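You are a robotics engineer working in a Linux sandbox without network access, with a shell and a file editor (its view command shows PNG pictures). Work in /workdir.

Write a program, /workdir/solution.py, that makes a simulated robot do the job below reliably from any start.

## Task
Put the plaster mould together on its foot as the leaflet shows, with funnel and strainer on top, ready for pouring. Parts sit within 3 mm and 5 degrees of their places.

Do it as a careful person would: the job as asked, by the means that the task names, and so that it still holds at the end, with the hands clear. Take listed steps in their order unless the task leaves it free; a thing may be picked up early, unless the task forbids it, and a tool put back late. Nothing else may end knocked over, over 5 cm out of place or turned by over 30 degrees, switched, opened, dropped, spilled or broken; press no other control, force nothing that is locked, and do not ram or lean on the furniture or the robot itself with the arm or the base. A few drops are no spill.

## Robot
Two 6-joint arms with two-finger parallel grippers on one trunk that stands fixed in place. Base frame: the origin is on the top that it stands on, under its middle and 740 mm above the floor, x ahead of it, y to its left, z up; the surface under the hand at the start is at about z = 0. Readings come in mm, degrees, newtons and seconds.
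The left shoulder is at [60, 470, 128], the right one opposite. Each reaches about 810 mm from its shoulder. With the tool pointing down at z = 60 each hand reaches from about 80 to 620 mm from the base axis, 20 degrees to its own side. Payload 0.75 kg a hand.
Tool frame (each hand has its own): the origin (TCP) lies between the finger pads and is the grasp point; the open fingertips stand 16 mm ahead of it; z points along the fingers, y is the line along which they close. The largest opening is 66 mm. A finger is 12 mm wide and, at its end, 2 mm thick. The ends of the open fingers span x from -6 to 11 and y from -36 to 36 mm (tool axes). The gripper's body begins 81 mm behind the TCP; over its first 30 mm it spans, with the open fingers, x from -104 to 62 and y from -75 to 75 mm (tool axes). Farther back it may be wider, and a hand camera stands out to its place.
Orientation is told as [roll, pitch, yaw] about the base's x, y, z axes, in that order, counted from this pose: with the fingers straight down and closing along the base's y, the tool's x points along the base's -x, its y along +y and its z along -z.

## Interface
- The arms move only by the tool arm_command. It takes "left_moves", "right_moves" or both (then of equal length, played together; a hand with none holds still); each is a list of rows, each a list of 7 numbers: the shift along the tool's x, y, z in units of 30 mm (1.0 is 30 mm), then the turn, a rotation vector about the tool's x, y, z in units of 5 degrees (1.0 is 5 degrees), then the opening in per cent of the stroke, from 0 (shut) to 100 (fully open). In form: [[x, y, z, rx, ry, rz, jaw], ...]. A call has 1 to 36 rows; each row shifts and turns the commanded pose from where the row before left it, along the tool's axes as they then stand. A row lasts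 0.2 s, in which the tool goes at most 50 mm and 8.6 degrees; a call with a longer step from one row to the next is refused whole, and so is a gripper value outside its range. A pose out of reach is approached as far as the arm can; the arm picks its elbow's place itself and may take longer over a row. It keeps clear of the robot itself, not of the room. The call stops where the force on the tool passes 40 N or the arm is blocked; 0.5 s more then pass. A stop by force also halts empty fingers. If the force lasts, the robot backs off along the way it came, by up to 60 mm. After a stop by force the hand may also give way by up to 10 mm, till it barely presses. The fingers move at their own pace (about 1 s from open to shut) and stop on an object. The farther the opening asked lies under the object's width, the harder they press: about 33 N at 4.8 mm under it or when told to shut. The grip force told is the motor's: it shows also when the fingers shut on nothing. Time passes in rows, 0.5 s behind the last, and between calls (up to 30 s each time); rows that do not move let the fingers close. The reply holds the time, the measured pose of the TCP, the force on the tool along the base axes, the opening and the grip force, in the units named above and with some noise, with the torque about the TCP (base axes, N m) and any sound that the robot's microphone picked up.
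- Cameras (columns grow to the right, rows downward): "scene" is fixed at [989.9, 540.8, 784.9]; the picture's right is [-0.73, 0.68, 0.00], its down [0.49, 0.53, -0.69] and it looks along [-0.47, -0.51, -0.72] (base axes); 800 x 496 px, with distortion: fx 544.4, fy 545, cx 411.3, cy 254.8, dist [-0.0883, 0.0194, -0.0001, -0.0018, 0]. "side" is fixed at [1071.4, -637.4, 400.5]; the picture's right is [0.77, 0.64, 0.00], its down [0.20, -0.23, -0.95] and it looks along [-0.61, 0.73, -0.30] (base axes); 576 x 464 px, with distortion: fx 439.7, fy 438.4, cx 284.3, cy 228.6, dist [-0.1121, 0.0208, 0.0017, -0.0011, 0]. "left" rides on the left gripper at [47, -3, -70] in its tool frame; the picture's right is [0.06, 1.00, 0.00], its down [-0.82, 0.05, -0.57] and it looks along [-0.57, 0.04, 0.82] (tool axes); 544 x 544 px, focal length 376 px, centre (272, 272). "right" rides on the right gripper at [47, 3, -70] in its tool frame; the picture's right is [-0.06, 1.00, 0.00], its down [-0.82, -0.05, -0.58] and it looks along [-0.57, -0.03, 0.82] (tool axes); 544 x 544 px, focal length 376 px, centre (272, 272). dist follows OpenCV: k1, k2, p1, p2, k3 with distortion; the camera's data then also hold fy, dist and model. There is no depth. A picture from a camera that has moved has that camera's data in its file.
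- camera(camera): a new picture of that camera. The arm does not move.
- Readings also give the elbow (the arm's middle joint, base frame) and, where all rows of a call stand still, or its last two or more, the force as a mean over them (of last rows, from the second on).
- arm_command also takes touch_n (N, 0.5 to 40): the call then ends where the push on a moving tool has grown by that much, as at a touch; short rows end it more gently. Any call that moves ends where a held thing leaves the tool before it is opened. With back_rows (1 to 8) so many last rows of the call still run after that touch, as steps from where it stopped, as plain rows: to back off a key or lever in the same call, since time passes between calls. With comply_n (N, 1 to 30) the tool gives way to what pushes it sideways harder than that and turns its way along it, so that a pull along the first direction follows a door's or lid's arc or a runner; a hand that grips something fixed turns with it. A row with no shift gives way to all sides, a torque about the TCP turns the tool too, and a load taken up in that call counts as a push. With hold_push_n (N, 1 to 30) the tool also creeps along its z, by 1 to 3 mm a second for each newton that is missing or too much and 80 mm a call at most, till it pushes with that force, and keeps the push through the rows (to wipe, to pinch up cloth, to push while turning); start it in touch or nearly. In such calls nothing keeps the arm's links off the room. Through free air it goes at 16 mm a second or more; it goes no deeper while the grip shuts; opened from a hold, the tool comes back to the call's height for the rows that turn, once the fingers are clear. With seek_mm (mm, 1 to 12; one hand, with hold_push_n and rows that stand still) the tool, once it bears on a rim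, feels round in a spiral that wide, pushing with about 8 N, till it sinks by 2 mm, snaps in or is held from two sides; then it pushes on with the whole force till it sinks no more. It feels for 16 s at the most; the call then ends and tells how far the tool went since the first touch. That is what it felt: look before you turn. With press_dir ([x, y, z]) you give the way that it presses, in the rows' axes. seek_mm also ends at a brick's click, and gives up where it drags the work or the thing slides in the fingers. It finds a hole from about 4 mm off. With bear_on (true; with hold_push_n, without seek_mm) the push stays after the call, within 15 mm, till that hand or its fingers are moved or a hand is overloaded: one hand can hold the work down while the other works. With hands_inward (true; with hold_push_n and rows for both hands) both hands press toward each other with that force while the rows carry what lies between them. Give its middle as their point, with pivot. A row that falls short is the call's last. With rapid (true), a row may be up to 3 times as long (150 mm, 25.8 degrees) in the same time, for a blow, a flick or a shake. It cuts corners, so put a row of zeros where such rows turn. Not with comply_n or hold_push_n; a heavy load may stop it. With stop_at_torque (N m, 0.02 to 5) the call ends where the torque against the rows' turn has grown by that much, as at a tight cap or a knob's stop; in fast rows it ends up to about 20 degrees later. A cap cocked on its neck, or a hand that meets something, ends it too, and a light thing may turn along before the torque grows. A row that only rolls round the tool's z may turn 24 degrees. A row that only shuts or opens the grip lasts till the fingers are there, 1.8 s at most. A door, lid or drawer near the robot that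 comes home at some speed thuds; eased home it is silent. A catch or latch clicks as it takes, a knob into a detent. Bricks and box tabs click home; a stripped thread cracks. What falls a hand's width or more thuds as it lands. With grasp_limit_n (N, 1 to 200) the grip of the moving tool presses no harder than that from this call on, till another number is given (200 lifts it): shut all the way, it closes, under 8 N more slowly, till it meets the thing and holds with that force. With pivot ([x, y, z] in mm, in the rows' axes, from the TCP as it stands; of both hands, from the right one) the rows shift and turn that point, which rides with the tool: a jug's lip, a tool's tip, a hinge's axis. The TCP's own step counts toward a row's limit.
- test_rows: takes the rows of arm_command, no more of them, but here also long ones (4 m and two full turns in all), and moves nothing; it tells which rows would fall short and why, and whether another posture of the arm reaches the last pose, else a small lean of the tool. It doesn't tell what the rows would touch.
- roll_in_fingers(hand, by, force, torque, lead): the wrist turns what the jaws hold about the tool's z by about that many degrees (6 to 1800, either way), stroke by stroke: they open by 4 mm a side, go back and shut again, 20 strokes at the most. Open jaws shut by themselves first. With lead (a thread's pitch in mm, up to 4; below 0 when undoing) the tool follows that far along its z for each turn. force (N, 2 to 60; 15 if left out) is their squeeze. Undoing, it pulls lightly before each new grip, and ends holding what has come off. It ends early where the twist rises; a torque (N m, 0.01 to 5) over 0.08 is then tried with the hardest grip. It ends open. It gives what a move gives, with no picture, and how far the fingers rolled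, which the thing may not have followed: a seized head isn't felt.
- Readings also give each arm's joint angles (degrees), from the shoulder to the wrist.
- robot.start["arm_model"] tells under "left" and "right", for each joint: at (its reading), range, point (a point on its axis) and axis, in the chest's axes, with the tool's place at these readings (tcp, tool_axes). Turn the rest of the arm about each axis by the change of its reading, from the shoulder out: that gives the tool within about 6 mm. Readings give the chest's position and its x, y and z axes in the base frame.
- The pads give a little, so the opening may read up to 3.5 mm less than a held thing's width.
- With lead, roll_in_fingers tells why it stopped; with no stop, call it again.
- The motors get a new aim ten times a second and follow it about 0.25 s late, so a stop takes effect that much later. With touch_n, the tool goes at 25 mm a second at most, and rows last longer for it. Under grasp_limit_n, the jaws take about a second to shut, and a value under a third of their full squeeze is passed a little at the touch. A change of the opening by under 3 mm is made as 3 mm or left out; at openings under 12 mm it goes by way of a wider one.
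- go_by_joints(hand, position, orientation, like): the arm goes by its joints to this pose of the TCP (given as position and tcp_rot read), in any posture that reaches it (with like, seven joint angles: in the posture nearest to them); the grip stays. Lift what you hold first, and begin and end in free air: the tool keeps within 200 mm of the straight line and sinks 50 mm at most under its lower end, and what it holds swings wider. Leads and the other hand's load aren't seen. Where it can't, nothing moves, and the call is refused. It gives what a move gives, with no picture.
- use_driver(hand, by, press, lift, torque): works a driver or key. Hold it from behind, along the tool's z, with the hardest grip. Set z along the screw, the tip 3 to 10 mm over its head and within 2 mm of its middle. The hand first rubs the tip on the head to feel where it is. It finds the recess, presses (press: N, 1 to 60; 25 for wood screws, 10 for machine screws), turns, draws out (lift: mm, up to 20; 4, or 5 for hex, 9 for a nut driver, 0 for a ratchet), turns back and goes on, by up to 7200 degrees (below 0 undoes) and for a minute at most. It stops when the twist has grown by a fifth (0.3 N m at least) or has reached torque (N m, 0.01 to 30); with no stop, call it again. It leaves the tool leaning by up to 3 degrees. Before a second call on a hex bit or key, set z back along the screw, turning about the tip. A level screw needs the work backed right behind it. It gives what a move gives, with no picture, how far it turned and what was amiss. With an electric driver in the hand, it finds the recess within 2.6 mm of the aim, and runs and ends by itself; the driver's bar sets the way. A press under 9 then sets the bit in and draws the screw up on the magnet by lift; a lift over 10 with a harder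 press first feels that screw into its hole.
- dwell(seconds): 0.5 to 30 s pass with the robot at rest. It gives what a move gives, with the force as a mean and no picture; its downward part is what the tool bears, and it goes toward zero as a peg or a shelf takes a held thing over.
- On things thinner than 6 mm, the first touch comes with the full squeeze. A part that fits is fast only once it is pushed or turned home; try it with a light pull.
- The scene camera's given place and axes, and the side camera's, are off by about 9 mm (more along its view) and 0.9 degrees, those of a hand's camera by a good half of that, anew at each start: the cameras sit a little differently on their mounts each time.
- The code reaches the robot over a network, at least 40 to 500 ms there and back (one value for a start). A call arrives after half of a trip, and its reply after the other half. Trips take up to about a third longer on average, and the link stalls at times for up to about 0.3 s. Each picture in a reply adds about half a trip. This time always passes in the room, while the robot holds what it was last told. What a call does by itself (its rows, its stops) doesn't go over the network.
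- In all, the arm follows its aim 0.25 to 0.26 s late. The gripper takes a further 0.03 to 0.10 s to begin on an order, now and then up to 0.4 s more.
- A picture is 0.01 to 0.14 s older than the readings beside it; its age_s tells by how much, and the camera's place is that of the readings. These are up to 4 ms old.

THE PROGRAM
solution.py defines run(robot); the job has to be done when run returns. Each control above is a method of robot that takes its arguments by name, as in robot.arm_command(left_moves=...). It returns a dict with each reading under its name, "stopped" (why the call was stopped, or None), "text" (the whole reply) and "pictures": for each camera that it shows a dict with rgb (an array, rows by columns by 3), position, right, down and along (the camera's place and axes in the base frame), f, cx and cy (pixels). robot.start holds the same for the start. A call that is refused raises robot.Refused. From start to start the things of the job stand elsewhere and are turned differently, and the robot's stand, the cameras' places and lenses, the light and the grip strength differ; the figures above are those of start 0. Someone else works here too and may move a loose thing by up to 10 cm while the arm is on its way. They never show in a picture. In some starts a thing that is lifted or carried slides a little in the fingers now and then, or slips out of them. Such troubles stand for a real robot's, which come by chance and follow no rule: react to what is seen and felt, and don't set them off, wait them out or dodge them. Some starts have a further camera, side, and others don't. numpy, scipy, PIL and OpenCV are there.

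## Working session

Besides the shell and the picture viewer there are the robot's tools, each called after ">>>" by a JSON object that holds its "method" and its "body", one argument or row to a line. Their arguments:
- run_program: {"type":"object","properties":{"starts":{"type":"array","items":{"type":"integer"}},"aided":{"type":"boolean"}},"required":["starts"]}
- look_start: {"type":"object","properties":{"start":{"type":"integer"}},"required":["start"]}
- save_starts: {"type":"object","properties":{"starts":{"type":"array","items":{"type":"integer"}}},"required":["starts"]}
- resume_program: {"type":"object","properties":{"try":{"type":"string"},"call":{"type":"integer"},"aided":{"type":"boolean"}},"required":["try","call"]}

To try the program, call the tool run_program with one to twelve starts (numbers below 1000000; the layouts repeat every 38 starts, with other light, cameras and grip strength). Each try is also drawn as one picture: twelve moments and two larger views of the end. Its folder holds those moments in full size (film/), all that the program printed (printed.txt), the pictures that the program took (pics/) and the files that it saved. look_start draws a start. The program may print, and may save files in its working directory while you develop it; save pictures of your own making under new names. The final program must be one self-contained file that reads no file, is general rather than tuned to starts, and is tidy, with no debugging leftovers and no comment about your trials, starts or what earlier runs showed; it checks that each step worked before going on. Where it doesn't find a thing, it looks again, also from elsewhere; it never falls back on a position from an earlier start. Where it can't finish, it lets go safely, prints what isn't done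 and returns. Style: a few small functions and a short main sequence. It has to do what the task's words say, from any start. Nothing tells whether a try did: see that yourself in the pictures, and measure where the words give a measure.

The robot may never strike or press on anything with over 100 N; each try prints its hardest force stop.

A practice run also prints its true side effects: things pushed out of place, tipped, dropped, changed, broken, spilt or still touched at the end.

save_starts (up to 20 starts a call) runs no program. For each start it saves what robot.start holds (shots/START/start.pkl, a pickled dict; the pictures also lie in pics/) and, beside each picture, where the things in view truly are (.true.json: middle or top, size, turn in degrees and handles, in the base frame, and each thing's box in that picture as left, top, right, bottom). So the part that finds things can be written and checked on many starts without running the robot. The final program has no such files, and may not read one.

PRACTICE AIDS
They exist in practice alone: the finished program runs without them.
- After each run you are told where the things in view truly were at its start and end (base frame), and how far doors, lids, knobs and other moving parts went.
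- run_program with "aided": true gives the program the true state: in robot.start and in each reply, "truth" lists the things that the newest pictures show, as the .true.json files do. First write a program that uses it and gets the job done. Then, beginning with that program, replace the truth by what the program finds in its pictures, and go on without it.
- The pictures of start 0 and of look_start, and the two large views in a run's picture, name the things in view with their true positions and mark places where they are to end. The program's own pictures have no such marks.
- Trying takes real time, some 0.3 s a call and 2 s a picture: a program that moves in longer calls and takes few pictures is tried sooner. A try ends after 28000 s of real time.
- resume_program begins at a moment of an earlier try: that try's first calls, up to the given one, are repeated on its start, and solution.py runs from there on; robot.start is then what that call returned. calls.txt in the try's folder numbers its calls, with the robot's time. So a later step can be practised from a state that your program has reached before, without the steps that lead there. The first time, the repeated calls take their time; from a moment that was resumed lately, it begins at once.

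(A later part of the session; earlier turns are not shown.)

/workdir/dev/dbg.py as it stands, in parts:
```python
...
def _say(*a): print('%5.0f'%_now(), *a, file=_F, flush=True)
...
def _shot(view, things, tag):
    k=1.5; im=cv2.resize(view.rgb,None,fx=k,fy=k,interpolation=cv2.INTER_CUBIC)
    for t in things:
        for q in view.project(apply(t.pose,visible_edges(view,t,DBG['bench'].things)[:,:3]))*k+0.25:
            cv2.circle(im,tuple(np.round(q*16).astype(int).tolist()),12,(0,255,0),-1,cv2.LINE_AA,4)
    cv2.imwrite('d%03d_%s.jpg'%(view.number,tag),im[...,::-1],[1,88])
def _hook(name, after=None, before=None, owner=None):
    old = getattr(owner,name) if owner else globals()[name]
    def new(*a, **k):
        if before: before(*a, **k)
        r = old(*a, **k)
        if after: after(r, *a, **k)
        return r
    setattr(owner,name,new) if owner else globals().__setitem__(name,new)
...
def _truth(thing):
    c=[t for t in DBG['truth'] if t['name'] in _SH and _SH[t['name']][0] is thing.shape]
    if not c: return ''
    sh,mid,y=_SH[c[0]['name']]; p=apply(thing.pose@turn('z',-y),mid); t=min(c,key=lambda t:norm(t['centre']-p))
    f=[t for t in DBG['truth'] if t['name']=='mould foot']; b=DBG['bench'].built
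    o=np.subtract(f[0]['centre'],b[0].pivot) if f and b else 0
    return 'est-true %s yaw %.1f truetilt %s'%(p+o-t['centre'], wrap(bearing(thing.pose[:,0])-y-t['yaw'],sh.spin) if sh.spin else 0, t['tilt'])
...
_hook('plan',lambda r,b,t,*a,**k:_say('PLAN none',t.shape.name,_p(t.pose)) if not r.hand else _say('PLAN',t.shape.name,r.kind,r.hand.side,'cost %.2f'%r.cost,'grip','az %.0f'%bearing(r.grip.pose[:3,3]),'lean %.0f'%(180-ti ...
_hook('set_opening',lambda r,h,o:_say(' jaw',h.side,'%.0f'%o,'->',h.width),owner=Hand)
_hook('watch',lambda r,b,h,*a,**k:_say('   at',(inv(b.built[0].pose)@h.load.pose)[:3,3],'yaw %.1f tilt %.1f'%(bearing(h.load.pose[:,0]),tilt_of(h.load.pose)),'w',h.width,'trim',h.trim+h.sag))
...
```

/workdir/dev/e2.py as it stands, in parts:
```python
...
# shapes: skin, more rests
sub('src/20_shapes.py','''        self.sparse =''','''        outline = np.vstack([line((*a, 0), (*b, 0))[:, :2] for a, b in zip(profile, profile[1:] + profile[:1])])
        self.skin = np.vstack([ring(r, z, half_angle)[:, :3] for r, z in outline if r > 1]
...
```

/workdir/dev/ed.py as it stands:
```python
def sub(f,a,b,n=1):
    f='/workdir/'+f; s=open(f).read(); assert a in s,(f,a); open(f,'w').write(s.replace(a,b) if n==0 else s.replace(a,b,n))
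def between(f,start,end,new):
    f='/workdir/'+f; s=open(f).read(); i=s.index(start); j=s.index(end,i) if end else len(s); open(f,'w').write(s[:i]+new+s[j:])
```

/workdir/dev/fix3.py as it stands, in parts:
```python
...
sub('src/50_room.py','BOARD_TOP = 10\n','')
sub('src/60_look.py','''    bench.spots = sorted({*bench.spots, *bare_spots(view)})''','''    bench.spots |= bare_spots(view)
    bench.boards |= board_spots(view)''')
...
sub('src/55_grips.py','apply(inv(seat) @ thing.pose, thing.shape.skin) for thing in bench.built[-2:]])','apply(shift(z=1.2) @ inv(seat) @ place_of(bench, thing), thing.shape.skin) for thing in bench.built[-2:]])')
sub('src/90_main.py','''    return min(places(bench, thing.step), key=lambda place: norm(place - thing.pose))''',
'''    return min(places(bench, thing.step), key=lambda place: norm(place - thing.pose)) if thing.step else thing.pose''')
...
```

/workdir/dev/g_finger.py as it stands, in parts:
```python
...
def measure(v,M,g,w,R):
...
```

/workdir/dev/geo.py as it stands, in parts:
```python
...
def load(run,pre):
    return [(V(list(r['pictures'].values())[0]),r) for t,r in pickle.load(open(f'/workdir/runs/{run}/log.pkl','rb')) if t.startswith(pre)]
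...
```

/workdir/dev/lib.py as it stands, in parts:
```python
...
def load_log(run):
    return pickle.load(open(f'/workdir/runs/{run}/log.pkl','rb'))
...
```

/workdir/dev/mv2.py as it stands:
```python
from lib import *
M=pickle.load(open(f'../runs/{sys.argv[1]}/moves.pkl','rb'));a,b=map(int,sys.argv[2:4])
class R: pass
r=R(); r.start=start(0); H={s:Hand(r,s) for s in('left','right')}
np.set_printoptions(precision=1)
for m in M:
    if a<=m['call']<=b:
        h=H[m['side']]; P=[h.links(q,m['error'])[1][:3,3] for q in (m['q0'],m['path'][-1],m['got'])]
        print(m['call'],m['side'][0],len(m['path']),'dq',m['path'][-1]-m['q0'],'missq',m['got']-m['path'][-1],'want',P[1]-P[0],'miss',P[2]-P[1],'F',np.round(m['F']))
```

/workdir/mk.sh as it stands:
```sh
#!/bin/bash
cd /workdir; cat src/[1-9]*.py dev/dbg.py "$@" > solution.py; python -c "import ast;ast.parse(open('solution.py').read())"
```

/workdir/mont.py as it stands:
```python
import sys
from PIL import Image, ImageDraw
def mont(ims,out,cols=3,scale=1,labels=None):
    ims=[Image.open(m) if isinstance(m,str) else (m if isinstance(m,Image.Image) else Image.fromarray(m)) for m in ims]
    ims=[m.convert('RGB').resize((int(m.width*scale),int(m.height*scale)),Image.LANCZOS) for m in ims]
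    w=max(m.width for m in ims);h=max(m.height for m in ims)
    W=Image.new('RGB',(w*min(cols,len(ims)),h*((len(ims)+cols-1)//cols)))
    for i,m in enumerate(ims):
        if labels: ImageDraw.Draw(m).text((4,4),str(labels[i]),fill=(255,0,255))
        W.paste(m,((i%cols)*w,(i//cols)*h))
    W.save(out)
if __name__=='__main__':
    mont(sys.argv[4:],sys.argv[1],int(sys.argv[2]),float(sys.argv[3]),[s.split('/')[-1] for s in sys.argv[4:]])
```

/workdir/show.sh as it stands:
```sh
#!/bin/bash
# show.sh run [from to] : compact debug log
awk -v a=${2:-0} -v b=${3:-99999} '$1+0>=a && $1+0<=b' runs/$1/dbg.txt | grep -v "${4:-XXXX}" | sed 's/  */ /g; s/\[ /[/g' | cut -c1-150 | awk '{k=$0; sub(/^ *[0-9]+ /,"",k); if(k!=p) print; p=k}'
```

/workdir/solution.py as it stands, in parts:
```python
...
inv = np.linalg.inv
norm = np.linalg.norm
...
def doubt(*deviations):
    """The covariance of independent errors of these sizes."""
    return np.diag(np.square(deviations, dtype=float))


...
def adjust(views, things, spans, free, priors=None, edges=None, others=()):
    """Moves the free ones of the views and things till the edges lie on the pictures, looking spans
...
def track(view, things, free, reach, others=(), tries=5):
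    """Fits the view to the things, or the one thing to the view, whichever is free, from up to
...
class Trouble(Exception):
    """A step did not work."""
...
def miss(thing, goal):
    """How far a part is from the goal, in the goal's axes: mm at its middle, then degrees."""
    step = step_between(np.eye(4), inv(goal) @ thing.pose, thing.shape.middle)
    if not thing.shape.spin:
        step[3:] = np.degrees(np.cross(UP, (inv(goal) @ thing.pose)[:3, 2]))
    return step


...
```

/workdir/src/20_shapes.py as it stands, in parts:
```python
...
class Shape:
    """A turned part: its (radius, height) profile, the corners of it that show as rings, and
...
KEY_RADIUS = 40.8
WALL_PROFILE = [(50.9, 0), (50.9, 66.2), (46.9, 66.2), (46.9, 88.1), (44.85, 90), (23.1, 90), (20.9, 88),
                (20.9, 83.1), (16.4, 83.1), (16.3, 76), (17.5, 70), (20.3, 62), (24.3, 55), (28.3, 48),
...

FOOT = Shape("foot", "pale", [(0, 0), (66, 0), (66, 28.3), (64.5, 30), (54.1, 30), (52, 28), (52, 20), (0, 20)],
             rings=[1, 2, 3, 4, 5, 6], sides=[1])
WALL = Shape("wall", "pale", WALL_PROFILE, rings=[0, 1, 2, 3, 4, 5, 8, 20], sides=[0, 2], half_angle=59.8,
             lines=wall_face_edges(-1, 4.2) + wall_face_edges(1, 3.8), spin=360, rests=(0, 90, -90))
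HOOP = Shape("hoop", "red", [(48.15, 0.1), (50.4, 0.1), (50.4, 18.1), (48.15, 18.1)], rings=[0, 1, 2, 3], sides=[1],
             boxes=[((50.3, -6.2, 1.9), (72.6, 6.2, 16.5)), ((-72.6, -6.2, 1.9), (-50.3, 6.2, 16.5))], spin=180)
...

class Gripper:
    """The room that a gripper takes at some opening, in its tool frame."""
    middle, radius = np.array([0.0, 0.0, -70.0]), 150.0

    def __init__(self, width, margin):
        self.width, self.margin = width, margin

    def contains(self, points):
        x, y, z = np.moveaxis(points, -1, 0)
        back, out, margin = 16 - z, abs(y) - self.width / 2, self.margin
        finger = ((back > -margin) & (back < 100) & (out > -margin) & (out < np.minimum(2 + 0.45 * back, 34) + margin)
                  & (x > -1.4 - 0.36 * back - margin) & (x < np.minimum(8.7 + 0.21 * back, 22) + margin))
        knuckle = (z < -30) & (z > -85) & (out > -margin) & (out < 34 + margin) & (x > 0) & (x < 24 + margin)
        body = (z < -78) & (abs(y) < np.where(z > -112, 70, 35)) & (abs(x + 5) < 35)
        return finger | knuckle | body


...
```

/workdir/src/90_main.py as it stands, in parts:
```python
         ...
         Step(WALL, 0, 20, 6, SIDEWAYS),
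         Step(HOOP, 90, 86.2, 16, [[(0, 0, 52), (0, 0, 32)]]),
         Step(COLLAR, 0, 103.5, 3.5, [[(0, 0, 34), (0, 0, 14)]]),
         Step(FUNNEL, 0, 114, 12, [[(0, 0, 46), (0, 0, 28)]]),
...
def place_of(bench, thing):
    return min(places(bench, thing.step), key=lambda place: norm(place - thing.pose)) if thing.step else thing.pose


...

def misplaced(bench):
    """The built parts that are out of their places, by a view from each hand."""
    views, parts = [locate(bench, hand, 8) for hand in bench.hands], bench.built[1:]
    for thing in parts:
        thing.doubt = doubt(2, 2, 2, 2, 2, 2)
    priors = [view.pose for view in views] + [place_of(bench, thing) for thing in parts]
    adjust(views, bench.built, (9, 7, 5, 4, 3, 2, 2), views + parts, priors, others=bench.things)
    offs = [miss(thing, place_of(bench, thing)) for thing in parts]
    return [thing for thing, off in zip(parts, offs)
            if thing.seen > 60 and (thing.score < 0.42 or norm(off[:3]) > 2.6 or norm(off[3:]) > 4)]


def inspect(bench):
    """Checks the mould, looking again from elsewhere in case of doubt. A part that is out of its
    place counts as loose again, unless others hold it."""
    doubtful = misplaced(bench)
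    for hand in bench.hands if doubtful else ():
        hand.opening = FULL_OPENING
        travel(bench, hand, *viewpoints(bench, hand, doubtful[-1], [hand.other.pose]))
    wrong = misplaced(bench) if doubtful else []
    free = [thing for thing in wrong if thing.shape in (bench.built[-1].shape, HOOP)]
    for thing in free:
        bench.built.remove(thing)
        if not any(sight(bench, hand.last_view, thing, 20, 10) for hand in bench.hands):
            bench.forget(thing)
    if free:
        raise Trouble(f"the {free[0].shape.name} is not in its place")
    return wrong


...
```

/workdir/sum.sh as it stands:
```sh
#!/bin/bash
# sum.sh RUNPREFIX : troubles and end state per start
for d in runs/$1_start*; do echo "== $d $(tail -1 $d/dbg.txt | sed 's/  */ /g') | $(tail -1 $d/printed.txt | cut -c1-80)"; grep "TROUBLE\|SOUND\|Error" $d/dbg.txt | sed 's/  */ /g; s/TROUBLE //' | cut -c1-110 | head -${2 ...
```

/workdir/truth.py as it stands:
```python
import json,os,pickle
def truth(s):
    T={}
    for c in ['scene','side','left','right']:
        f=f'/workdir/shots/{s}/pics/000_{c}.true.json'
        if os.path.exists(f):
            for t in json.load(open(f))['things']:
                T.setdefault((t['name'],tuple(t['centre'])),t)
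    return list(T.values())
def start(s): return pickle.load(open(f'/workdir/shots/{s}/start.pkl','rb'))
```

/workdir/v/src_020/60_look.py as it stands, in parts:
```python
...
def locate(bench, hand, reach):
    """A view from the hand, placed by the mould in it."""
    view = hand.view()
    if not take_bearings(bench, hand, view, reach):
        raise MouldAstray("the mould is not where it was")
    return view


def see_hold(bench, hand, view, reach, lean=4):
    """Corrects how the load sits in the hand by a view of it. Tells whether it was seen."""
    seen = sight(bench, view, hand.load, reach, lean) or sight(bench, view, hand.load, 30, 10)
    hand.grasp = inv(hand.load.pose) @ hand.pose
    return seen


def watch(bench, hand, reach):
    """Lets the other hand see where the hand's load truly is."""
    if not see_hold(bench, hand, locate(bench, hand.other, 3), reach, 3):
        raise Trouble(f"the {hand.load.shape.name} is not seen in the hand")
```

```bash
cd /workdir; cat > /tmp/e4.py <<'E'
import sys; sys.path.insert(0,'dev')
from ed import *
f='src/20_shapes.py'
between(f,'FOOT = Shape(','WALL = Shape(','''FOOT = Shape("foot", "pale", [(0, 0), (64.4, 0), (65.9, 1.5), (65.9, 27.9), (64.25, 30.15), (53.85, 30), (51.8, 28),
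                              (51.8, 20.1), (0, 20.1)], rings=[2, 3, 4, 5, 6, 7], sides=[2])
''')
between(f,'HOOP = Shape(','class Gripper','''HOOP = Shape("hoop", "red", [(48.1, 0.1), (50.33, 0.1), (50.33, 18.1), (48.1, 18)], rings=[0, 1, 2, 3], sides=[1],
             boxes=[((50.2, -6.2, 2), (72.6, 6.2, 16.5)), ((-72.6, -6.2, 2), (-50.2, 6.2, 16.5))], spin=180)
COLLAR = Shape("collar", "pale", [(14.3, 0), (19.3, 0), (20, 6.7), (28.9, 6.7), (28.9, 29.7), (28.35, 31), (15.5, 30.9),
                                  (14.3, 29.5)], rings=[0, 1, 3, 4, 5, 6], sides=[3], rests=(0, 90, 180))
FUNNEL = Shape("funnel", "blue", [(9.55, 0), (11.8, 0), (13.2, 4), (13.2, 19.8), (20.6, 19.8), (40.6, 49.7), (40.6, 64),
                                  (37.5, 64.1), (37.5, 51), (18.5, 23), (9.55, 22)],
               rings=[0, 1, 3, 4, 5, 6, 7], sides=[1, 2, 4, 5], rests=(180, 59))
STRAINER = Shape("strainer", "pale", [(0, 0), (34.75, 0), (34.75, 11), (43.08, 11), (43.08, 14), (32.38, 14),
                                      (31.9, 1.15), (0, 1.15)], rings=[1, 3, 4, 5, 6], sides=[1], spin=360,
                 boxes=[((42.9, -5.9, 13.2), (92, 5.9, 21))], rests=(0, 175))


''')
sub(f,'[(50.9, 0), (50.9, 66.2), (46.9, 66.2), (46.9, 88.1), (44.85, 90), (23.1, 90),','[(50.85, 0), (50.85, 66.2), (46.87, 66.2), (46.87, 88.1), (44.85, 90.1), (23.2, 90.1),')
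f='src/90_main.py'
sub(f,'86.2, 16','86, 16'); sub(f,'103.5, 3.5','103.4, 3.5'); sub(f,'114, 12','113.6, 12')
E
python /tmp/e4.py; cd dev; python t32.py; python t31.py strainer hoop collar funnel | grep along; python t29.py | head -5
```

```text
148
foot 0
   [65.9  1.5] d [-0.    0.27] sd [0.03 0.06]
   [65.9 27.9] d [-0.04 -0.04] sd [0.02 0.04]
   [64.25 30.15] d [-0.06  0.23] sd [0.02 0.04]
   [53.85 30.  ] d [-0.    0.07] sd [0.02 0.04]
   [51.8 28. ] d [-0.03  0.08] sd [0.02 0.04]
   [51.8 20.1] d [-0.05  0.13] sd [0.03 0.08]
wall (array([-0.06,  0.09, -0.04]), array([0.54, 0.67, 0.34]))
   [50.85  0.  ] d [0.02 0.59] sd [0.02 0.26]
   [50.85 66.2 ] d [-0.04  0.04] sd [0.02 0.03]
   [46.87 66.2 ] d [-0.03 -0.  ] sd [0.02 0.05]
   [46.87 88.1 ] d [ 0.02 -0.01] sd [0.01 0.02]
   [44.85 90.1 ] d [-0.    0.02] sd [0.01 0.02]
   [23.2 90.1] d [0.06 0.07] sd [0.02 0.02]
   [16.4 83.1] d [-0.08  0.01] sd [0.02 0.03]
   [17.7  0. ] d [0.09 0.11] sd [0.05 0.12]
hoop (array([-0.11,  0.3 , -0.16]), array([0.4 , 0.54, 0.46]))
   [48.1  0.1] d [-0.07 -0.03] sd [0.06 0.28]
   [50.33  0.1 ] d [-0.01 -0.08] sd [0.02 0.05]
   [50.33 18.1 ] d [-0.04 -0.02] sd [0.01 0.03]
   [48.1 18. ] d [-0.   -0.09] sd [0.02 0.03]
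collar (array([-0.29,  0.06, -0.57]), array([0.48, 0.49, 0.3 ]))
   [14.3  0. ] d [0.03 0.14] sd [0.04 0.25]
   [28.9  6.7] d [ 0.02 -0.03] sd [0.03 0.06]
   [28.9 29.7] d [-0.02 -0.06] sd [0.02 0.04]
   [28.35 31.  ] d [-0.03 -0.01] sd [0.02 0.03]
   [15.5 30.9] d [ 0.02 -0.11] sd [0.02 0.04]
funnel (array([-0.3 ,  0.3 , -0.69]), array([0.62, 1.05, 0.63]))
   [9.55 0.  ] d [-0.01 -0.06] sd [0.1  0.28]
   [20.6 19.8] d [-0.13  0.08] sd [0.13 0.15]
   [40.6 49.7] d [-0.09 -0.59] sd [0.03 0.08]
   [40.6 64. ] d [-0.02 -0.14] sd [0.03 0.05]
   [37.5 64.1] d [-0.07 -0.04] sd [0.03 0.05]
strainer (array([-0.71,  0.21, -0.79]), array([0.51, 0.71, 0.2 ]))
   [43.08 11.  ] d [-0.11  0.05] sd [0.03 0.05]
   [43.08 14.  ] d [-0.12  0.04] sd [0.02 0.04]
   [32.38 14.  ] d [-0.1   0.02] sd [0.02 0.04]
   [31.9   1.15] d [-0.06  0.06] sd [0.06 0.06]
strainer 108 along 0.02 sd 1.08 score 0.813 err [-0.52  0.03 -0.25] [0.84 1.15 0.57]
hoop 116 along -0.16 sd 0.88 score 0.762 err [0.21 0.01 0.12] [0.61 0.84 0.68]
collar 112 along 0.15 sd 0.75 score 0.806 err [-0.05  0.11 -0.13] [0.55 0.72 0.45]
funnel 116 along 0.09 sd 1.18 score 0.735 err [-0.05  0.31 -0.02] [0.68 1.17 0.61]
40
0 mean [-0.36  0.05 -0.58 -0.3   0.3  -0.69 -0.71  0.21 -0.79] sd [0.49 0.5  0.34 0.62 1.05 0.63 0.51 0.71 0.2 ]
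1 mean [-0.3   0.12 -0.4  -0.47  0.03 -0.48 -0.67  0.09 -0.48] sd [0.44 0.54 0.04 0.61 0.87 0.11 0.45 0.61 0.09]
2 mean [-0.36  0.17 -0.4  -0.54  0.12 -0.48 -0.77  0.16 -0.49] sd [0.46 0.52 0.04 0.66 0.86 0.11 0.51 0.64 0.07]
3 mean [-0.36  0.16 -0.4  -0.51  0.13 -0.49 -0.88  0.18 -0.46] sd [0.46 0.5  0.04 0.66 0.74 0.09 0.7  0.6  0.08]
```

```bash
cd /workdir; cat > /tmp/e5.py <<'E'
import sys; sys.path.insert(0,'dev')
from ed import *
f='src/20_shapes.py'
sub(f,'(40.6, 49.7)','(40.55, 49.3)')
sub(f,'(65.9, 1.5), (65.9, 27.9), (64.25, 30.15)','(65.9, 1.7), (65.9, 27.9), (64.2, 30.2)')
f='src/60_look.py'
between(f,'def watch(',None,'''def measure(bench, unsettled):
    """Fits the mould's parts to the last view from each hand. All but the unsettled ones are known
    to lie level in their seats."""
    views = [hand.last_view for hand in bench.hands]
    parts = [thing for thing in bench.built[1:] if thing not in unsettled] + unsettled
    for thing in parts:
        thing.doubt = doubt(2, 2, 2, 2, 2, 2) if thing in unsettled else doubt(1.3, 1.3, 0.3, 0.2, 0.2, 1.5)
    priors = [view.pose for view in views] + [place_of(bench, thing) for thing in parts]
    adjust(views, [bench.foot, *parts], (9, 7, 5, 4, 3, 2, 2), views + parts, priors, others=bench.things)


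def watch(bench, hand, reach):
    """Lets the other hand see where the hand's load truly is. The strainer has much play in its
    seat, so both hands look at that."""
    if not see_hold(bench, hand, locate(bench, hand.other, 3), reach, 3):
        raise Trouble(f"the {hand.load.shape.name} is not seen in the hand")
    if hand.load.shape is STRAINER:
        view = hand.view()
        if track(view, [*bench.built, hand.load], view, 8) > 0.35:
            measure(bench, [hand.load])
            hand.grasp = inv(hand.load.pose) @ hand.pose


''')
f='src/90_main.py'
between(f,'def misplaced(','def inspect(','''def astray(bench, thing):
    """Whether a built part is seen to be out of its place."""
    off = miss(thing, place_of(bench, thing))
    play = min(1.9 + 0.3 * bench.setbacks, 2.8) if thing.shape is STRAINER else 3
    return thing.seen > 60 and (thing.score < 0.42 or norm(off[:2]) > play or abs(off[2]) > 2.2 or norm(off[3:]) > 4)


def misplaced(bench):
    """The built parts that are out of their places, by a view from each hand."""
    wrong = bench.built[1:]
    for hand in bench.hands:
        locate(bench, hand, 8)
    for _ in range(2):
        measure(bench, wrong)
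        wrong = [thing for thing in bench.built[1:] if astray(bench, thing)]
    return wrong


''')
sub(f,'''        bench.built.remove(thing)
''','''        bench.built.remove(thing)
        thing.step = None
''')
f='dev/dbg.py'
sub(f,"_hook('set_opening'","""_hook('measure',lambda r,b,u:[(_shot(h.last_view,b.built+u,'both'),_say('   both',[round(t.score,2) for t in b.built+u],h.load.seen,_truth(h.load))) for h in b.hands if h.load])
_hook('set_opening'""")
E
python /tmp/e5.py; ./mk.sh; python -c "import ast;ast.parse(open('solution.py').read())"
```

```text
(no output)
```

>>> {"method": "run_program", "body": {
  "starts": [8,9,12,13,14,15],
  "aided": true
}}

```text
start 8: the program ran to its end; ended at 697 s after 294 calls; force stops 0; side effects: none; picture: runs/022_start8/film.png
truly, at the start (base frame, mm): mould foot middle [470.0, -10.0, 15.0], turned 90.0 degrees; mould wall middle [514.0, -399.0, 55.0], turned -17.0 degrees; mould wall middle [497.0, -249.0, 55.0], turned -170.0 degrees; mould wall middle [394.0, -347.0, 55.0], turned 50.0 degrees; mould hoop middle [590.0, 245.0, 19.0], turned 100.0 degrees; pouring collar middle [510.0, 350.0, 25.0], turned 90.0 degrees; slip funnel middle [460.0, 225.0, 42.0], turned 180.0 degrees; slip strainer middle [386.0, 376.0, 21.0], turned 141.0 degrees; mould leaflet middle [190.0, -10.0, 133.0], turned 90.0 degrees; mould fittings board middle [495.0, 280.0, 5.0], turned 90.0 degrees; mould wall board middle [495.0, -300.0, 5.0], turned 90.0 degrees
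truly, at the end (base frame, mm): mould foot middle [470.0, -10.0, 15.0], turned 90.0 degrees; mould wall middle [498.0, -8.0, 65.0], turned -58.0 degrees; mould wall middle [454.0, 14.0, 65.0], turned 62.0 degrees; mould wall middle [458.0, -36.0, 65.0], turned -178.0 degrees; mould hoop middle [470.0, -10.0, 95.0], turned 91.0 degrees; pouring collar middle [471.0, -11.0, 119.0], turned 96.0 degrees; slip funnel middle [471.0, -10.0, 146.0], turned 6.0 degrees; slip strainer middle [469.0, 16.0, 178.0], turned 92.0 degrees; mould wall board middle [497.0, -300.0, 5.0], turned 90.0 degrees; mould fittings board middle [495.0, 280.0, 5.0], turned 90.0 degrees
Trouble: stopped in row 6 (right hand): the held thing left the tool
Trouble: stopped in row 5 (left hand): the held thing left the tool
The mould is ready for pouring.

start 9: the program ran to its end; ended at 600 s after 264 calls; force stops 0; side effects: none; picture: runs/022_start9/film.png
truly, at the start (base frame, mm): mould foot middle [470.0, -10.0, 15.0], turned 90.0 degrees; mould wall middle [519.0, -390.0, 55.0], turned -102.0 degrees; mould wall middle [497.0, -249.0, 55.0], turned -170.0 degrees; mould wall middle [394.0, -347.0, 55.0], turned 50.0 degrees; mould hoop middle [591.0, 247.0, 19.0], turned 101.0 degrees; pouring collar middle [510.0, 351.0, 25.0], turned 91.0 degrees; slip funnel middle [461.0, 226.0, 42.0], turned -179.0 degrees; slip strainer middle [340.0, 358.0, 21.0], turned -98.0 degrees; mould leaflet middle [170.0, -6.0, 133.0], turned 88.0 degrees; mould fittings board middle [495.0, 281.0, 5.0], turned 91.0 degrees; mould wall board middle [495.0, -300.0, 5.0], turned 90.0 degrees
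truly, at the end (base frame, mm): mould foot middle [470.0, -10.0, 15.0], turned 90.0 degrees; mould wall middle [499.0, -8.0, 65.0], turned -60.0 degrees; mould wall middle [455.0, 14.0, 65.0], turned 60.0 degrees; mould wall middle [457.0, -36.0, 65.0], turned -180.0 degrees; mould hoop middle [470.0, -10.0, 95.0], turned 90.0 degrees; pouring collar middle [470.0, -11.0, 119.0], turned 150.0 degrees; slip funnel middle [471.0, -10.0, 146.0], turned 1.0 degrees; slip strainer middle [470.0, 15.0, 178.0], turned 89.0 degrees; mould wall board middle [495.0, -300.0, 5.0], turned 90.0 degrees; mould fittings board middle [495.0, 281.0, 5.0], turned 91.0 degrees
The mould is ready for pouring.

start 12: the program ran to its end; ended at 584 s after 236 calls; force stops 0; side effects: none; picture: runs/022_start12/film.png
truly, at the start (base frame, mm): mould foot middle [470.0, -10.0, 15.0], turned 90.0 degrees; mould wall middle [560.0, -392.0, 55.0], turned 163.0 degrees; mould wall middle [497.0, -249.0, 55.0], turned -170.0 degrees; mould wall middle [394.0, -347.0, 55.0], turned 50.0 degrees; mould hoop middle [590.0, 245.0, 19.0], turned 100.0 degrees; pouring collar middle [510.0, 350.0, 25.0], turned 90.0 degrees; slip funnel middle [460.0, 225.0, 42.0], turned 180.0 degrees; slip strainer middle [354.0, 315.0, 21.0], turned 97.0 degrees; mould leaflet middle [190.0, -10.0, 133.0], turned 90.0 degrees; mould fittings board middle [495.0, 280.0, 5.0], turned 90.0 degrees; mould wall board middle [495.0, -300.0, 5.0], turned 90.0 degrees
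truly, at the end (base frame, mm): mould foot middle [470.0, -10.0, 15.0], turned 90.0 degrees; mould wall middle [499.0, -8.0, 65.0], turned -60.0 degrees; mould wall middle [454.0, 14.0, 65.0], turned 61.0 degrees; mould wall middle [457.0, -36.0, 65.0], turned -180.0 degrees; mould hoop middle [471.0, -11.0, 95.0], turned 90.0 degrees; pouring collar middle [471.0, -9.0, 119.0], turned 165.0 degrees; slip funnel middle [471.0, -8.0, 146.0], turned 3.0 degrees; slip strainer middle [471.0, 16.0, 178.0], turned 90.0 degrees; mould wall board middle [495.0, -300.0, 5.0], turned 90.0 degrees; mould fittings board middle [495.0, 280.0, 5.0], turned 90.0 degrees
Trouble: the wall is not where it was
The mould is ready for pouring.

start 13: the program ran to its end; ended at 621 s after 236 calls; force stops 0; side effects: none; picture: runs/022_start13/film.png
truly, at the start (base frame, mm): mould foot middle [470.0, -10.0, 15.0], turned 90.0 degrees; mould wall middle [576.0, -403.0, 55.0], turned -155.0 degrees; mould wall middle [504.0, -258.0, 55.0], turned -171.0 degrees; mould wall middle [399.0, -353.0, 55.0], turned 49.0 degrees; mould hoop middle [590.0, 245.0, 19.0], turned 100.0 degrees; pouring collar middle [510.0, 350.0, 25.0], turned 90.0 degrees; slip funnel middle [460.0, 225.0, 42.0], turned 180.0 degrees; slip strainer middle [347.0, 387.0, 21.0], turned 53.0 degrees; mould leaflet middle [161.0, 4.0, 133.0], turned 88.0 degrees; mould fittings board middle [495.0, 280.0, 5.0], turned 90.0 degrees; mould wall board middle [501.0, -309.0, 5.0], turned 89.0 degrees
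truly, at the end (base frame, mm): mould foot middle [471.0, -9.0, 15.0], turned 90.0 degrees; mould wall middle [500.0, -8.0, 65.0], turned -60.0 degrees; mould wall middle [455.0, 15.0, 65.0], turned 61.0 degrees; mould wall middle [459.0, -35.0, 65.0], turned -180.0 degrees; mould hoop middle [472.0, -10.0, 95.0], turned 90.0 degrees; pouring collar middle [471.0, -10.0, 119.0], turned 90.0 degrees; slip funnel middle [470.0, -9.0, 146.0], turned 19.0 degrees; slip strainer middle [472.0, 16.0, 178.0], turned 90.0 degrees; mould fittings board middle [495.0, 280.0, 5.0], turned 90.0 degrees; mould wall board middle [501.0, -309.0, 5.0], turned 89.0 degrees
Trouble: the strainer is not seen in the hand
The mould is ready for pouring.

start 14: the program ran to its end; ended at 573 s after 254 calls; force stops 0; side effects: none; picture: runs/022_start14/film.png
truly, at the start (base frame, mm): mould foot middle [470.0, -10.0, 15.0], turned 90.0 degrees; mould wall middle [541.0, -406.0, 55.0], turned -169.0 degrees; mould wall middle [502.0, -252.0, 55.0], turned -170.0 degrees; mould wall middle [399.0, -349.0, 55.0], turned 50.0 degrees; mould hoop middle [590.0, 245.0, 19.0], turned 100.0 degrees; pouring collar middle [510.0, 350.0, 25.0], turned 90.0 degrees; slip funnel middle [460.0, 225.0, 42.0], turned -180.0 degrees; slip strainer middle [315.0, 329.0, 16.0], turned 159.0 degrees; mould leaflet middle [178.0, 19.0, 133.0], turned 88.0 degrees; mould fittings board middle [495.0, 280.0, 5.0], turned 90.0 degrees; mould wall board middle [500.0, -302.0, 5.0], turned 90.0 degrees
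truly, at the end (base frame, mm): mould foot middle [470.0, -10.0, 15.0], turned 90.0 degrees; mould wall middle [499.0, -7.0, 65.0], turned -60.0 degrees; mould wall middle [454.0, 14.0, 65.0], turned 61.0 degrees; mould wall middle [458.0, -35.0, 65.0], turned -179.0 degrees; mould hoop middle [471.0, -10.0, 95.0], turned 91.0 degrees; pouring collar middle [471.0, -9.0, 119.0], turned 91.0 degrees; slip funnel middle [470.0, -9.0, 146.0], turned 2.0 degrees; slip strainer middle [470.0, 16.0, 178.0], turned 91.0 degrees; mould fittings board middle [495.0, 280.0, 5.0], turned 90.0 degrees; mould wall board middle [500.0, -302.0, 5.0], turned 90.0 degrees
The mould is ready for pouring.

start 15: the program ran to its end; ended at 713 s after 294 calls; force stops 0; side effects: none; picture: runs/022_start15/film.png
truly, at the start (base frame, mm): mould foot middle [470.0, -10.0, 15.0], turned 90.0 degrees; mould wall middle [611.0, -397.0, 55.0], turned -134.0 degrees; mould wall middle [497.0, -249.0, 55.0], turned -170.0 degrees; mould wall middle [394.0, -347.0, 55.0], turned 50.0 degrees; mould hoop middle [632.0, 336.0, 19.0], turned 117.0 degrees; pouring collar middle [510.0, 350.0, 25.0], turned 90.0 degrees; slip funnel middle [460.0, 225.0, 42.0], turned 180.0 degrees; slip strainer middle [298.0, 362.0, 13.0], turned 173.0 degrees; mould leaflet middle [176.0, -4.0, 133.0], turned 91.0 degrees; mould fittings board middle [495.0, 280.0, 5.0], turned 90.0 degrees; mould wall board middle [495.0, -300.0, 5.0], turned 90.0 degrees
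truly, at the end (base frame, mm): mould foot middle [477.0, -3.0, 15.0], turned 92.0 degrees; mould wall middle [506.0, 0.0, 65.0], turned -58.0 degrees; mould wall middle [461.0, 21.0, 65.0], turned 62.0 degrees; mould wall middle [465.0, -30.0, 65.0], turned -179.0 degrees; mould hoop middle [477.0, -3.0, 95.0], turned 91.0 degrees; pouring collar middle [478.0, -1.0, 119.0], turned 89.0 degrees; slip funnel middle [478.0, -3.0, 146.0], turned 14.0 degrees; slip strainer middle [477.0, 23.0, 178.0], turned 90.0 degrees; mould wall board middle [495.0, -300.0, 5.0], turned 90.0 degrees; mould fittings board middle [495.0, 280.0, 5.0], turned 90.0 degrees
Trouble: the wall does not go into its seat
The mould is ready for pouring.
```

```bash
cd /workdir; cp -r src v/src_022; ./sum.sh 022; T=$(grep "TROUBLE" runs/022_start15/dbg.txt | head -1 | awk '{print $1}'); ./show.sh 022_start15 $((T-130)) $((T+70)) "sight\|survey" | cut -c1-125
```

```text
== runs/022_start12  584 END cpu 73 views 91 | The mould is ready for pouring.
 144 the wall is not where it was call 46
== runs/022_start13  621 END cpu 70 views 91 | The mould is ready for pouring.
 556 the strainer is not seen in the hand call 212
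== runs/022_start14  573 END cpu 73 views 98 | The mould is ready for pouring.
== runs/022_start15  713 END cpu 73 views 106 | The mould is ready for pouring.
 264 the wall does not go into its seat call 112
== runs/022_start8  697 END cpu 94 views 106 | The mould is ready for pouring.
 183 stopped in row 6 (right hand): the held thing left the tool call 66
 581 stopped in row 5 (left hand): the held thing left the tool call 251
== runs/022_start9  600 END cpu 96 views 102 | The mould is ready for pouring.
 136 built wall [0.7 0.2 20. ] yaw 120.2 tilt 0.0 0.83 498 est-true [0.1 -0.3 -0.1] yaw -0.8 truetilt 0 
 136 PLAN wall seat right cost 1.96 grip az 3 lean 30 goal [468.8 -14.6 20. ] yaw -119.8 tilt 0.0 call 43
 159 jaw right 0 -> 32.9
 160 PLAN wall seat right cost 0.59 grip az 3 lean 30 goal [468.8 -14.6 20. ] yaw -119.8 tilt 0.0 call 55
 173 locate 21 left [-0.5 -0.2 0.4 1.3 -0.3 1. 1.4 -5.6 -0.1] [0.77, 0.84]
 173 at [-54.1 -22.7 47.5] yaw -120.9 tilt 0.9 w 32.6 trim [0.1 -0.2 0.2 -0.4 0.2 0.3]
 179 at [-9.6 -11.6 43.9] yaw -119.4 tilt 0.4 w 32.6 trim [0.1 -0.2 -0.1 -0.4 0.1 0. ]
 185 at [-1.2 -2.4 36.7] yaw -119.6 tilt 0.2 w 32.6 trim [0.1 -0.3 -0.3 -0.5 0.2 0.2]
 187 at [-0.5 -2.2 38. ] yaw -119.9 tilt 0.3 w 32.6 trim [0.1 -0.3 -0.2 -0.4 0.1 0.2]
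 190 at [0.2 0.5 19.9] yaw -119.4 tilt 0.3 w 32.6 trim [0.1 -0.3 -0.2 -0.4 0.1 0.2]
 194 jaw right 47 -> 46.8
 197 built wall [0.6 0.9 19.9] yaw 119.8 tilt 0.1 0.84 459 est-true [0.1 -0.6 -0.1] yaw -0.2 truetilt 0 
 197 built wall [0.2 0.7 20. ] yaw -119.5 tilt 0.1 0.78 473 est-true [-0.1 0.3 -0.1] yaw -0.5 truetilt 0 
 197 PLAN wall seat right cost 2.93 grip az -15 lean 36 goal [469.4 -14.3 20. ] yaw 0.1 tilt 0.0 call 76
 222 jaw right 0 -> 32.4
 224 PLAN wall seat right cost 0.93 grip az -15 lean 36 goal [469.4 -14.3 20. ] yaw 0.1 tilt 0.0 call 90
 235 locate 34 left [-0.5 -0.2 0.5 1.4 -0.6 1. 1.2 -5.6 0.4] [0.77, 0.88, 0.8]
 235 at [47.1 -34.4 47.8] yaw -0.2 tilt 0.7 w 32.4 trim [-0. -0.4 -0.2 -0.6 -0. 0.1]
 242 at [14.6 -3.8 40.9] yaw 0.2 tilt 0.3 w 32.4 trim [0. -0.7 -0.2 -0.1 -0. -0. ]
 248 at [1.8 -0.6 39. ] yaw 0.2 tilt 0.1 w 32.4 trim [0.1 -0.7 -0.4 -0.1 0.1 0.1]
 251 at [1.3 1.4 27.4] yaw -0.5 tilt 0.7 w 32.4 trim [0.1 -0.7 -0.4 -0.1 0.1 0.1]
 254 at [1.5 1.1 27. ] yaw -0.2 tilt 0.9 w 32.4 trim [0.1 -0.7 -0.4 -0.1 0.1 0.1]
 257 at [1.2 1.5 26.7] yaw -0.5 tilt 1.3 w 32.4 trim [0.1 -0.7 -0.4 -0.1 0.1 0.1]
 260 at [1.6 1.7 27.1] yaw -0.5 tilt 1.5 w 32.4 trim [0.1 -0.7 -0.4 -0.1 0.1 0.1]
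 264 at [1.3 2.1 27.1] yaw -0.7 tilt 2.0 w 32.4 trim [0.1 -0.7 -0.4 -0.1 0.1 0.1]
 264 TROUBLE the wall does not go into its seat call 112
 267 jaw left 66 -> 66.0
 269 jaw right 0 -> 32.4
 271 PLAN wall seat right cost 0.89 grip az -15 lean 36 goal [469.4 -14.3 20. ] yaw 0.1 tilt 0.0 call 116
 273 locate 44 left [-0.8 -0.1 0.4 1.8 0.5 1.1 2.9 -8.1 0.4] [0.75, 0.88, 0.46]
 273 at [1.5 0.8 51.6] yaw -0.6 tilt 2.4 w 32.4 trim [0.1 -0.7 -0.4 -0.1 0.1 0.1]
 280 at [0. -1.4 35. ] yaw -0.4 tilt 0.5 w 32.4 trim [0.2 -0.6 -0.2 -0.1 -0. 0. ]
 282 at [1.1 0. 40.1] yaw -0.1 tilt 0.1 w 32.4 trim [0.2 -0.6 -0.1 -0. -0.2 -0.1]
 286 at [1.4 0.7 22.3] yaw 0.6 tilt 0.4 w 32.4 trim [0.2 -0.6 -0.1 -0. -0.2 -0.1]
 289 jaw right 46 -> 46.3
 291 built wall [0.2 0.7 19.9] yaw 120.2 tilt 0.1 0.83 345 est-true [0.7 0.1 -0.1] yaw -1.8 truetilt 0 
 291 built wall [1.2 -0.7 20. ] yaw -120.5 tilt 0.0 0.77 238 est-true [0.4 1.2 -0.1] yaw -0.5 truetilt 0 
 291 built wall [0.6 0.9 20.1] yaw 0.9 tilt 0.1 0.86 450 est-true [-0.3 0. -0. ] yaw -1.1 truetilt 0 
 291 PLAN hoop seat left cost 0.36 grip az 0 lean 18 goal [469. -14.3 86. ] yaw 90.0 tilt 0.0 call 131
 310 jaw left 0 -> 13.7
 312 PLAN hoop seat left cost 0.08 grip az 0 lean 18 goal [469. -14.3 86. ] yaw 90.0 tilt 0.0 call 142
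 332 locate 55 right [-1.2 -0.7 1.1 1. -0.9 1.3 -11.4 0.2 -1. ] [0.78, 0.82, 0.74, 0.9]
 332 at [-4.9 -3.3 138.5] yaw 91.1 tilt 1.8 w 13.7 trim [0. -0.4 -0.2 -0.1 0.1 -0. ]
```

```bash
cd /workdir/dev; cat > foot.py <<'E'
from lib import *
for run in sys.argv[1:]:
    last=None; print(run,end=': ')
    for e in load_log(run):
        f=[t for t in e['truth'] if t['name']=='mould foot']
        if f and (f[0]['centre'],f[0]['yaw'])!=last: last=(f[0]['centre'],f[0]['yaw']); print('view',e['n'],'call',e['call'],last,end='; ')
    print()
E
python foot.py 022_start15 022_start13; python mv2.py 022_start15 96 128 | cut -c1-200
```

```text
022_start15: view 1 call 3 ([470.0, -10.0, 15.0], 90.0); view 39 call 106 ([471.0, -9.0, 15.0], 90.0); view 40 call 108 ([472.0, -9.0, 15.0], 91.0); view 41 call 110 ([474.0, -7.0, 15.0], 91.0); view 42 call 112 ([476.0, -4.0, 15.0], 92.0); view 43 call 116 ([477.0, -3.0, 15.0], 92.0); 
022_start13: view 1 call 3 ([470.0, -10.0, 15.0], 90.0); view 15 call 40 ([471.0, -9.0, 15.0], 90.0); 
96 r 3 dq [ 0.1 -0.5  0.3  0.8 -0.2 -0.5] missq [-0.   0.3  0.2 -0.3 -0.1  0. ] want [-2.2  2.2  5. ] miss [ 0.5 -1.2 -4.8] F [ 6.  4. -7.]
97 r 3 dq [ 0.  -0.3 -0.2  0.3  0.1 -0. ] missq [-0.  -0.1  0.1 -0.1 -0.1 -0. ] want [-0.5  1.2  4.8] miss [ 0.5 -0.6  0. ] F [10.  8. -5.]
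99 r 4 dq [ 1.1 -2.2  4.6  0.3 -2.7  0. ] missq [-0.1  0.1 -0.2 -0.  -0.1  0. ] want [-13.2   3.4  -3. ] miss [ 1.9 -0.4  1. ] F [12. 10. -4.]
100 r 3 dq [ 0.1 -0.1  0.2  0.   0.1 -0. ] missq [-0.1 -0.1  0.7  0.  -0.3 -0.2] want [-1.9  0.4 -1. ] miss [-0.5 -1.7 -4. ] F [ 6.  6. -6.]
101 r 3 dq [ 0.1  0.1 -0.7 -0.   0.3  0.2] missq [-0.1  0.  -0.2 -0.1  0.3 -0. ] want [0.5 1.7 4. ] miss [ 0.5 -0.8  0.5] F [-7. -6. -6.]
103 r 9 dq [ 0.2  0.4  2.8  0.7 -3.1 -1.4] missq [-0.1 -0.6  0.   0.4 -0.1  0.1] want [ -1.5   0.7 -18.4] miss [0.8 0.2 7.3] F [7. 3. 8.]
105 r 6 dq [ 0.   0.9  0.2  0.1 -0.2 -0.9] missq [-0.2 -0.9 -0.2  0.4  0.2  0.1] want [ -0.5  -0.  -10.9] miss [ 0.7 -0.1 10.7] F [-7. -8.  5.]
107 r 7 dq [ 0.1  1.2  0.3 -0.1 -0.5 -0.5] missq [-0.2 -1.1 -0.2  0.5  0.3  0.1] want [ -0.4   0.4 -14.6] miss [ 0.8 -0.1 14.1] F [-11. -11.   8.]
109 r 9 dq [ 0.1  1.8 -0.2 -0.3 -0.2 -0.7] missq [-0.1 -1.4 -0.4  0.3  0.1  0.2] want [  0.    0.8 -18.2] miss [ 1.6  1.3 18.5] F [-14. -13.   8.]
111 r 10 dq [ 0.   2.1  0.   0.1 -0.4 -1. ] missq [-0.3 -1.5 -0.8  0.8  0.4  0.4] want [  0.2   0.5 -23. ] miss [ 2.6  1.4 22. ] F [-6. -8. 14.]
115 r 5 dq [-0.  -0.7 -3.5 -1.4  3.8  2.3] missq [-0.   0.   0.2 -0.2 -0.2 -0.2] want [ 0. -0. 25.] miss [ 0.3 -0.5 -1.5] F [ 6.  4. -8.]
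117 l 3 dq [ 0.1  0.3  0.2 -0.2 -0.3  0.1] missq [-0.1 -0.2  0.5 -0.4 -0.1  0.7] want [ 1.1  0.9 -4.1] miss [-1.3 -0.  -0.6] F [2. 0. 5.]
120 r 4 dq [ 0.4  2.8 -3.3 -1.8  2.4  1. ] missq [-0.  -0.1 -0.2 -0.1  0.1 -0.2] want [  1.    3.1 -13.9] miss [ 0.7 -0.1  3.1] F [-15. -12.  -5.]
121 r 3 dq [ 0.   0.1  0.2  0.1 -0.1  0.2] missq [-0.1 -0.  -0.1  0.1 -0.2 -0.1] want [-0.7  0.1 -3.1] miss [1.4 0.2 1.9] F [-7. -5. -2.]
122 r 3 dq [ 0.1  0.   0.1 -0.1  0.2  0.1] missq [-0.   0.  -0.1 -0.1  0.4  0.3] want [-1.4 -0.2 -1.9] miss [-0.3 -0.9 -0.2] F [-9. -7. -5.]
124 r 3 dq [ 0.   0.1 -0.7  0.1  0.3 -0.6] missq [-0.  -0.1 -0.2 -0.2  0.3  0.3] want [0.4 1.4 3.3] miss [ 0.2 -0.6  1.7] F [-8. -6. -1.]
126 r 9 dq [ 0.   0.3  3.1  0.9 -3.1 -1.9] missq [ 0.  -0.1 -0.1 -0.1 -0.1 -0. ] want [ -0.8   0.2 -19.5] miss [0.6 0.3 2.1] F [-0. -1.  3.]
```

```bash
cd /workdir; ./show.sh 022_start13 515 600 "survey\|built" | cut -c1-135; grep -h "both" runs/022_start*/dbg.txt | sed 's/  */ /g' | cut -c1-130
```

```text
 522 sight 76 strainer 0.78 moved [2.3 -0.8 2.1 0.2 -0.3 -1.2] est-true [-3.4 -2. -1.8] yaw -0.3 truetilt 0
 524 sight 77 strainer 0.77 moved [-0. -0.2 0.1 -0.5 0.2 -0.1] est-true [-3.4 -2.2 -1.7] yaw -0.5 truetilt 0
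 530 sight 78 strainer 0.71 moved [0.6 0. 0.2 1.1 -0.9 -0.1] est-true [-2.8 -2.2 -1.4] yaw -0.6 truetilt 0
 534 jaw left 0 -> 11.9
 536 sight 79 strainer 0.73 moved [-0.4 -0.5 0.9 -1. 0.9 0.5] est-true [-3.4 -1.5 -0.7] yaw 0.2 truetilt 0
 536 PLAN strainer seat left cost 0.00 grip az 0 lean 36 goal [461.9 -11. 167. ] yaw 90.0 tilt 0.0 call 206
 556 locate 80 right [-1. -0.5 -0.1 3.2 1.6 -1.9 -3.9 -5.3 -3. ] [0.8, 0.66, 0.4, 0.74, 0.64, 0.74, 0.41]
 556 sight 81 strainer 0.31 moved [-0. 0. 0. 0. 0. 0.] est-true [0.8 -0.5 5.3] yaw 0.5 truetilt 5
 556 sight 81 strainer 0.32 moved [-0. 0. 0. 0. 0. 0.] est-true [0.8 -0.5 5.3] yaw 0.5 truetilt 5
 556 TROUBLE the strainer is not seen in the hand call 212
 561 jaw left 0 -> 11.9
 563 sight 82 strainer 0.71 moved [1. -0.1 -3.7 4.5 0. -2.1] est-true [0.9 -0.1 0.5] yaw -2.2 truetilt 5
 566 jaw right 66 -> 65.8
 566 PLAN strainer seat left cost 0.00 grip az 0 lean 36 goal [461.9 -11. 167. ] yaw 90.0 tilt 0.0 call 216
 572 locate 83 right [-1. -0.5 -0.1 3.4 1.6 -1.9 -3.3 -5.5 -3. ] [0.66, 0.73, 0.53, 0.71, 0.43, 0.49, 0.77]
 572 sight 84 strainer 0.87 moved [-1.2 0.4 -1. 0.5 -0.4 2.7] est-true [-0.3 0.4 -0.4] yaw 0.6 truetilt 6
 572 both [0.65, 0.77, 0.82, 0.79, 0.74, 0.67, 0.79, 0.83] 475 est-true [0.4 0.6 -0.2] yaw -0.5 truetilt 6
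 572 at [4.6 4.8 219.8] yaw 90.5 tilt 5.7 w 11.9 trim [-0.1 0.2 -0.3 0.3 0.3 -0.2]
 580 sight 86 strainer 0.87 moved [-0.8 0.3 0.2 -0. -0.1 0.9] est-true [-0.5 0.7 -0.1] yaw 1.2 truetilt 0
 580 both [0.66, 0.83, 0.84, 0.81, 0.74, 0.71, 0.67, 0.84] 503 est-true [-0.2 0.7 -0.1] yaw 0.7 truetilt 0
 580 at [0.1 0.7 184.4] yaw 90.7 tilt 0.2 w 11.9 trim [-0. -0. -0.1 -0.1 0.2 0.3]
 585 sight 88 strainer 0.88 moved [0.4 0.2 0. -0.1 -0. 0. ] est-true [0.1 0.1 -0.7] yaw -0.0 truetilt 0
 585 both [0.65, 0.83, 0.81, 0.81, 0.78, 0.7, 0.62, 0.85] 468 est-true [0.1 -0. 0.4] yaw -0.0 truetilt 0
 585 at [1. -0.1 167.1] yaw 90.0 tilt 0.3 w 11.9 trim [-0. -0. -0.1 -0.1 0.2 0.3]
 590 jaw left 26 -> 25.9
 537 both [0.66, 0.8, 0.75, 0.88, 0.79, 0.71, 0.71, 0.82] 437 est-true [ 0.1 -0.2 -0.1] yaw -0.2 truetilt 1
 543 both [0.66, 0.77, 0.74, 0.89, 0.81, 0.68, 0.68, 0.82] 473 est-true [ 0.2 -0. -0.5] yaw 0.2 truetilt 0
 547 both [0.65, 0.78, 0.75, 0.86, 0.81, 0.63, 0.51, 0.81] 448 est-true [ 0.2 0.1 -0.5] yaw -0.6 truetilt 0
 572 both [0.65, 0.77, 0.82, 0.79, 0.74, 0.67, 0.79, 0.83] 475 est-true [ 0.4 0.6 -0.2] yaw -0.5 truetilt 6
 580 both [0.66, 0.83, 0.84, 0.81, 0.74, 0.71, 0.67, 0.84] 503 est-true [-0.2 0.7 -0.1] yaw 0.7 truetilt 0
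 585 both [0.65, 0.83, 0.81, 0.81, 0.78, 0.7, 0.62, 0.85] 468 est-true [ 0.1 -0. 0.4] yaw -0.0 truetilt 0
 530 both [0.67, 0.84, 0.76, 0.78, 0.75, 0.54, 0.79, 0.81] 396 est-true [-0.3 -0.8 -0.3] yaw -0.8 truetilt 1
 535 both [0.67, 0.82, 0.72, 0.73, 0.75, 0.59, 0.73, 0.81] 447 est-true [ 0.1 -0.5 -0.8] yaw -1.0 truetilt 0
 538 both [0.65, 0.83, 0.73, 0.74, 0.77, 0.56, 0.76, 0.8] 448 est-true [ 0.1 -0.9 -0.6] yaw -0.9 truetilt 0
 542 both [0.67, 0.85, 0.75, 0.77, 0.75, 0.6, 0.82, 0.84] 457 est-true [-0.2 -0.2 0.4] yaw -1.2 truetilt 1
 666 both [0.69, 0.85, 0.85, 0.85, 0.76, 0.73, 0.69, 0.81] 338 est-true [ 0. -0.3 -0.2] yaw -1.0 truetilt 1
 672 both [0.69, 0.88, 0.82, 0.86, 0.78, 0.68, 0.64, 0.76] 403 est-true [ 0.2 0.1 -0.6] yaw 0.4 truetilt 0
 678 both [0.7, 0.88, 0.84, 0.86, 0.78, 0.7, 0.64, 0.8] 409 est-true [ 0.4 -0.1 -0.5] yaw 0.2 truetilt 0
 683 both [0.69, 0.86, 0.83, 0.86, 0.79, 0.77, 0.45, 0.82] 362 est-true [ 0.5 -0.1 -0.6] yaw -0.6 truetilt 0
 657 both [0.69, 0.84, 0.86, 0.79, 0.72, 0.66, 0.72, 0.82] 453 est-true [ 1. 0.2 -0.5] yaw -1.2 truetilt 2
 663 both [0.69, 0.86, 0.87, 0.79, 0.72, 0.7, 0.7, 0.82] 485 est-true [ 1.1 0.4 -0.4] yaw -2.0 truetilt 0
 667 both [0.69, 0.89, 0.89, 0.77, 0.74, 0.63, 0.45, 0.81] 473 est-true [ 0.5 0.6 -0.5] yaw -1.8 truetilt 0
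 560 both [0.62, 0.85, 0.75, 0.76, 0.72, 0.65, 0.75, 0.76] 398 est-true [ 0. 1.4 -0.5] yaw 0.1 truetilt 1
 566 both [0.64, 0.81, 0.76, 0.73, 0.73, 0.61, 0.65, 0.8] 452 est-true [-0.2 0.2 -0.2] yaw 1.0 truetilt 0
 570 both [0.67, 0.8, 0.76, 0.74, 0.72, 0.66, 0.55, 0.82] 460 est-true [-0.6 0.6 -0.6] yaw 0.3 truetilt 0
```

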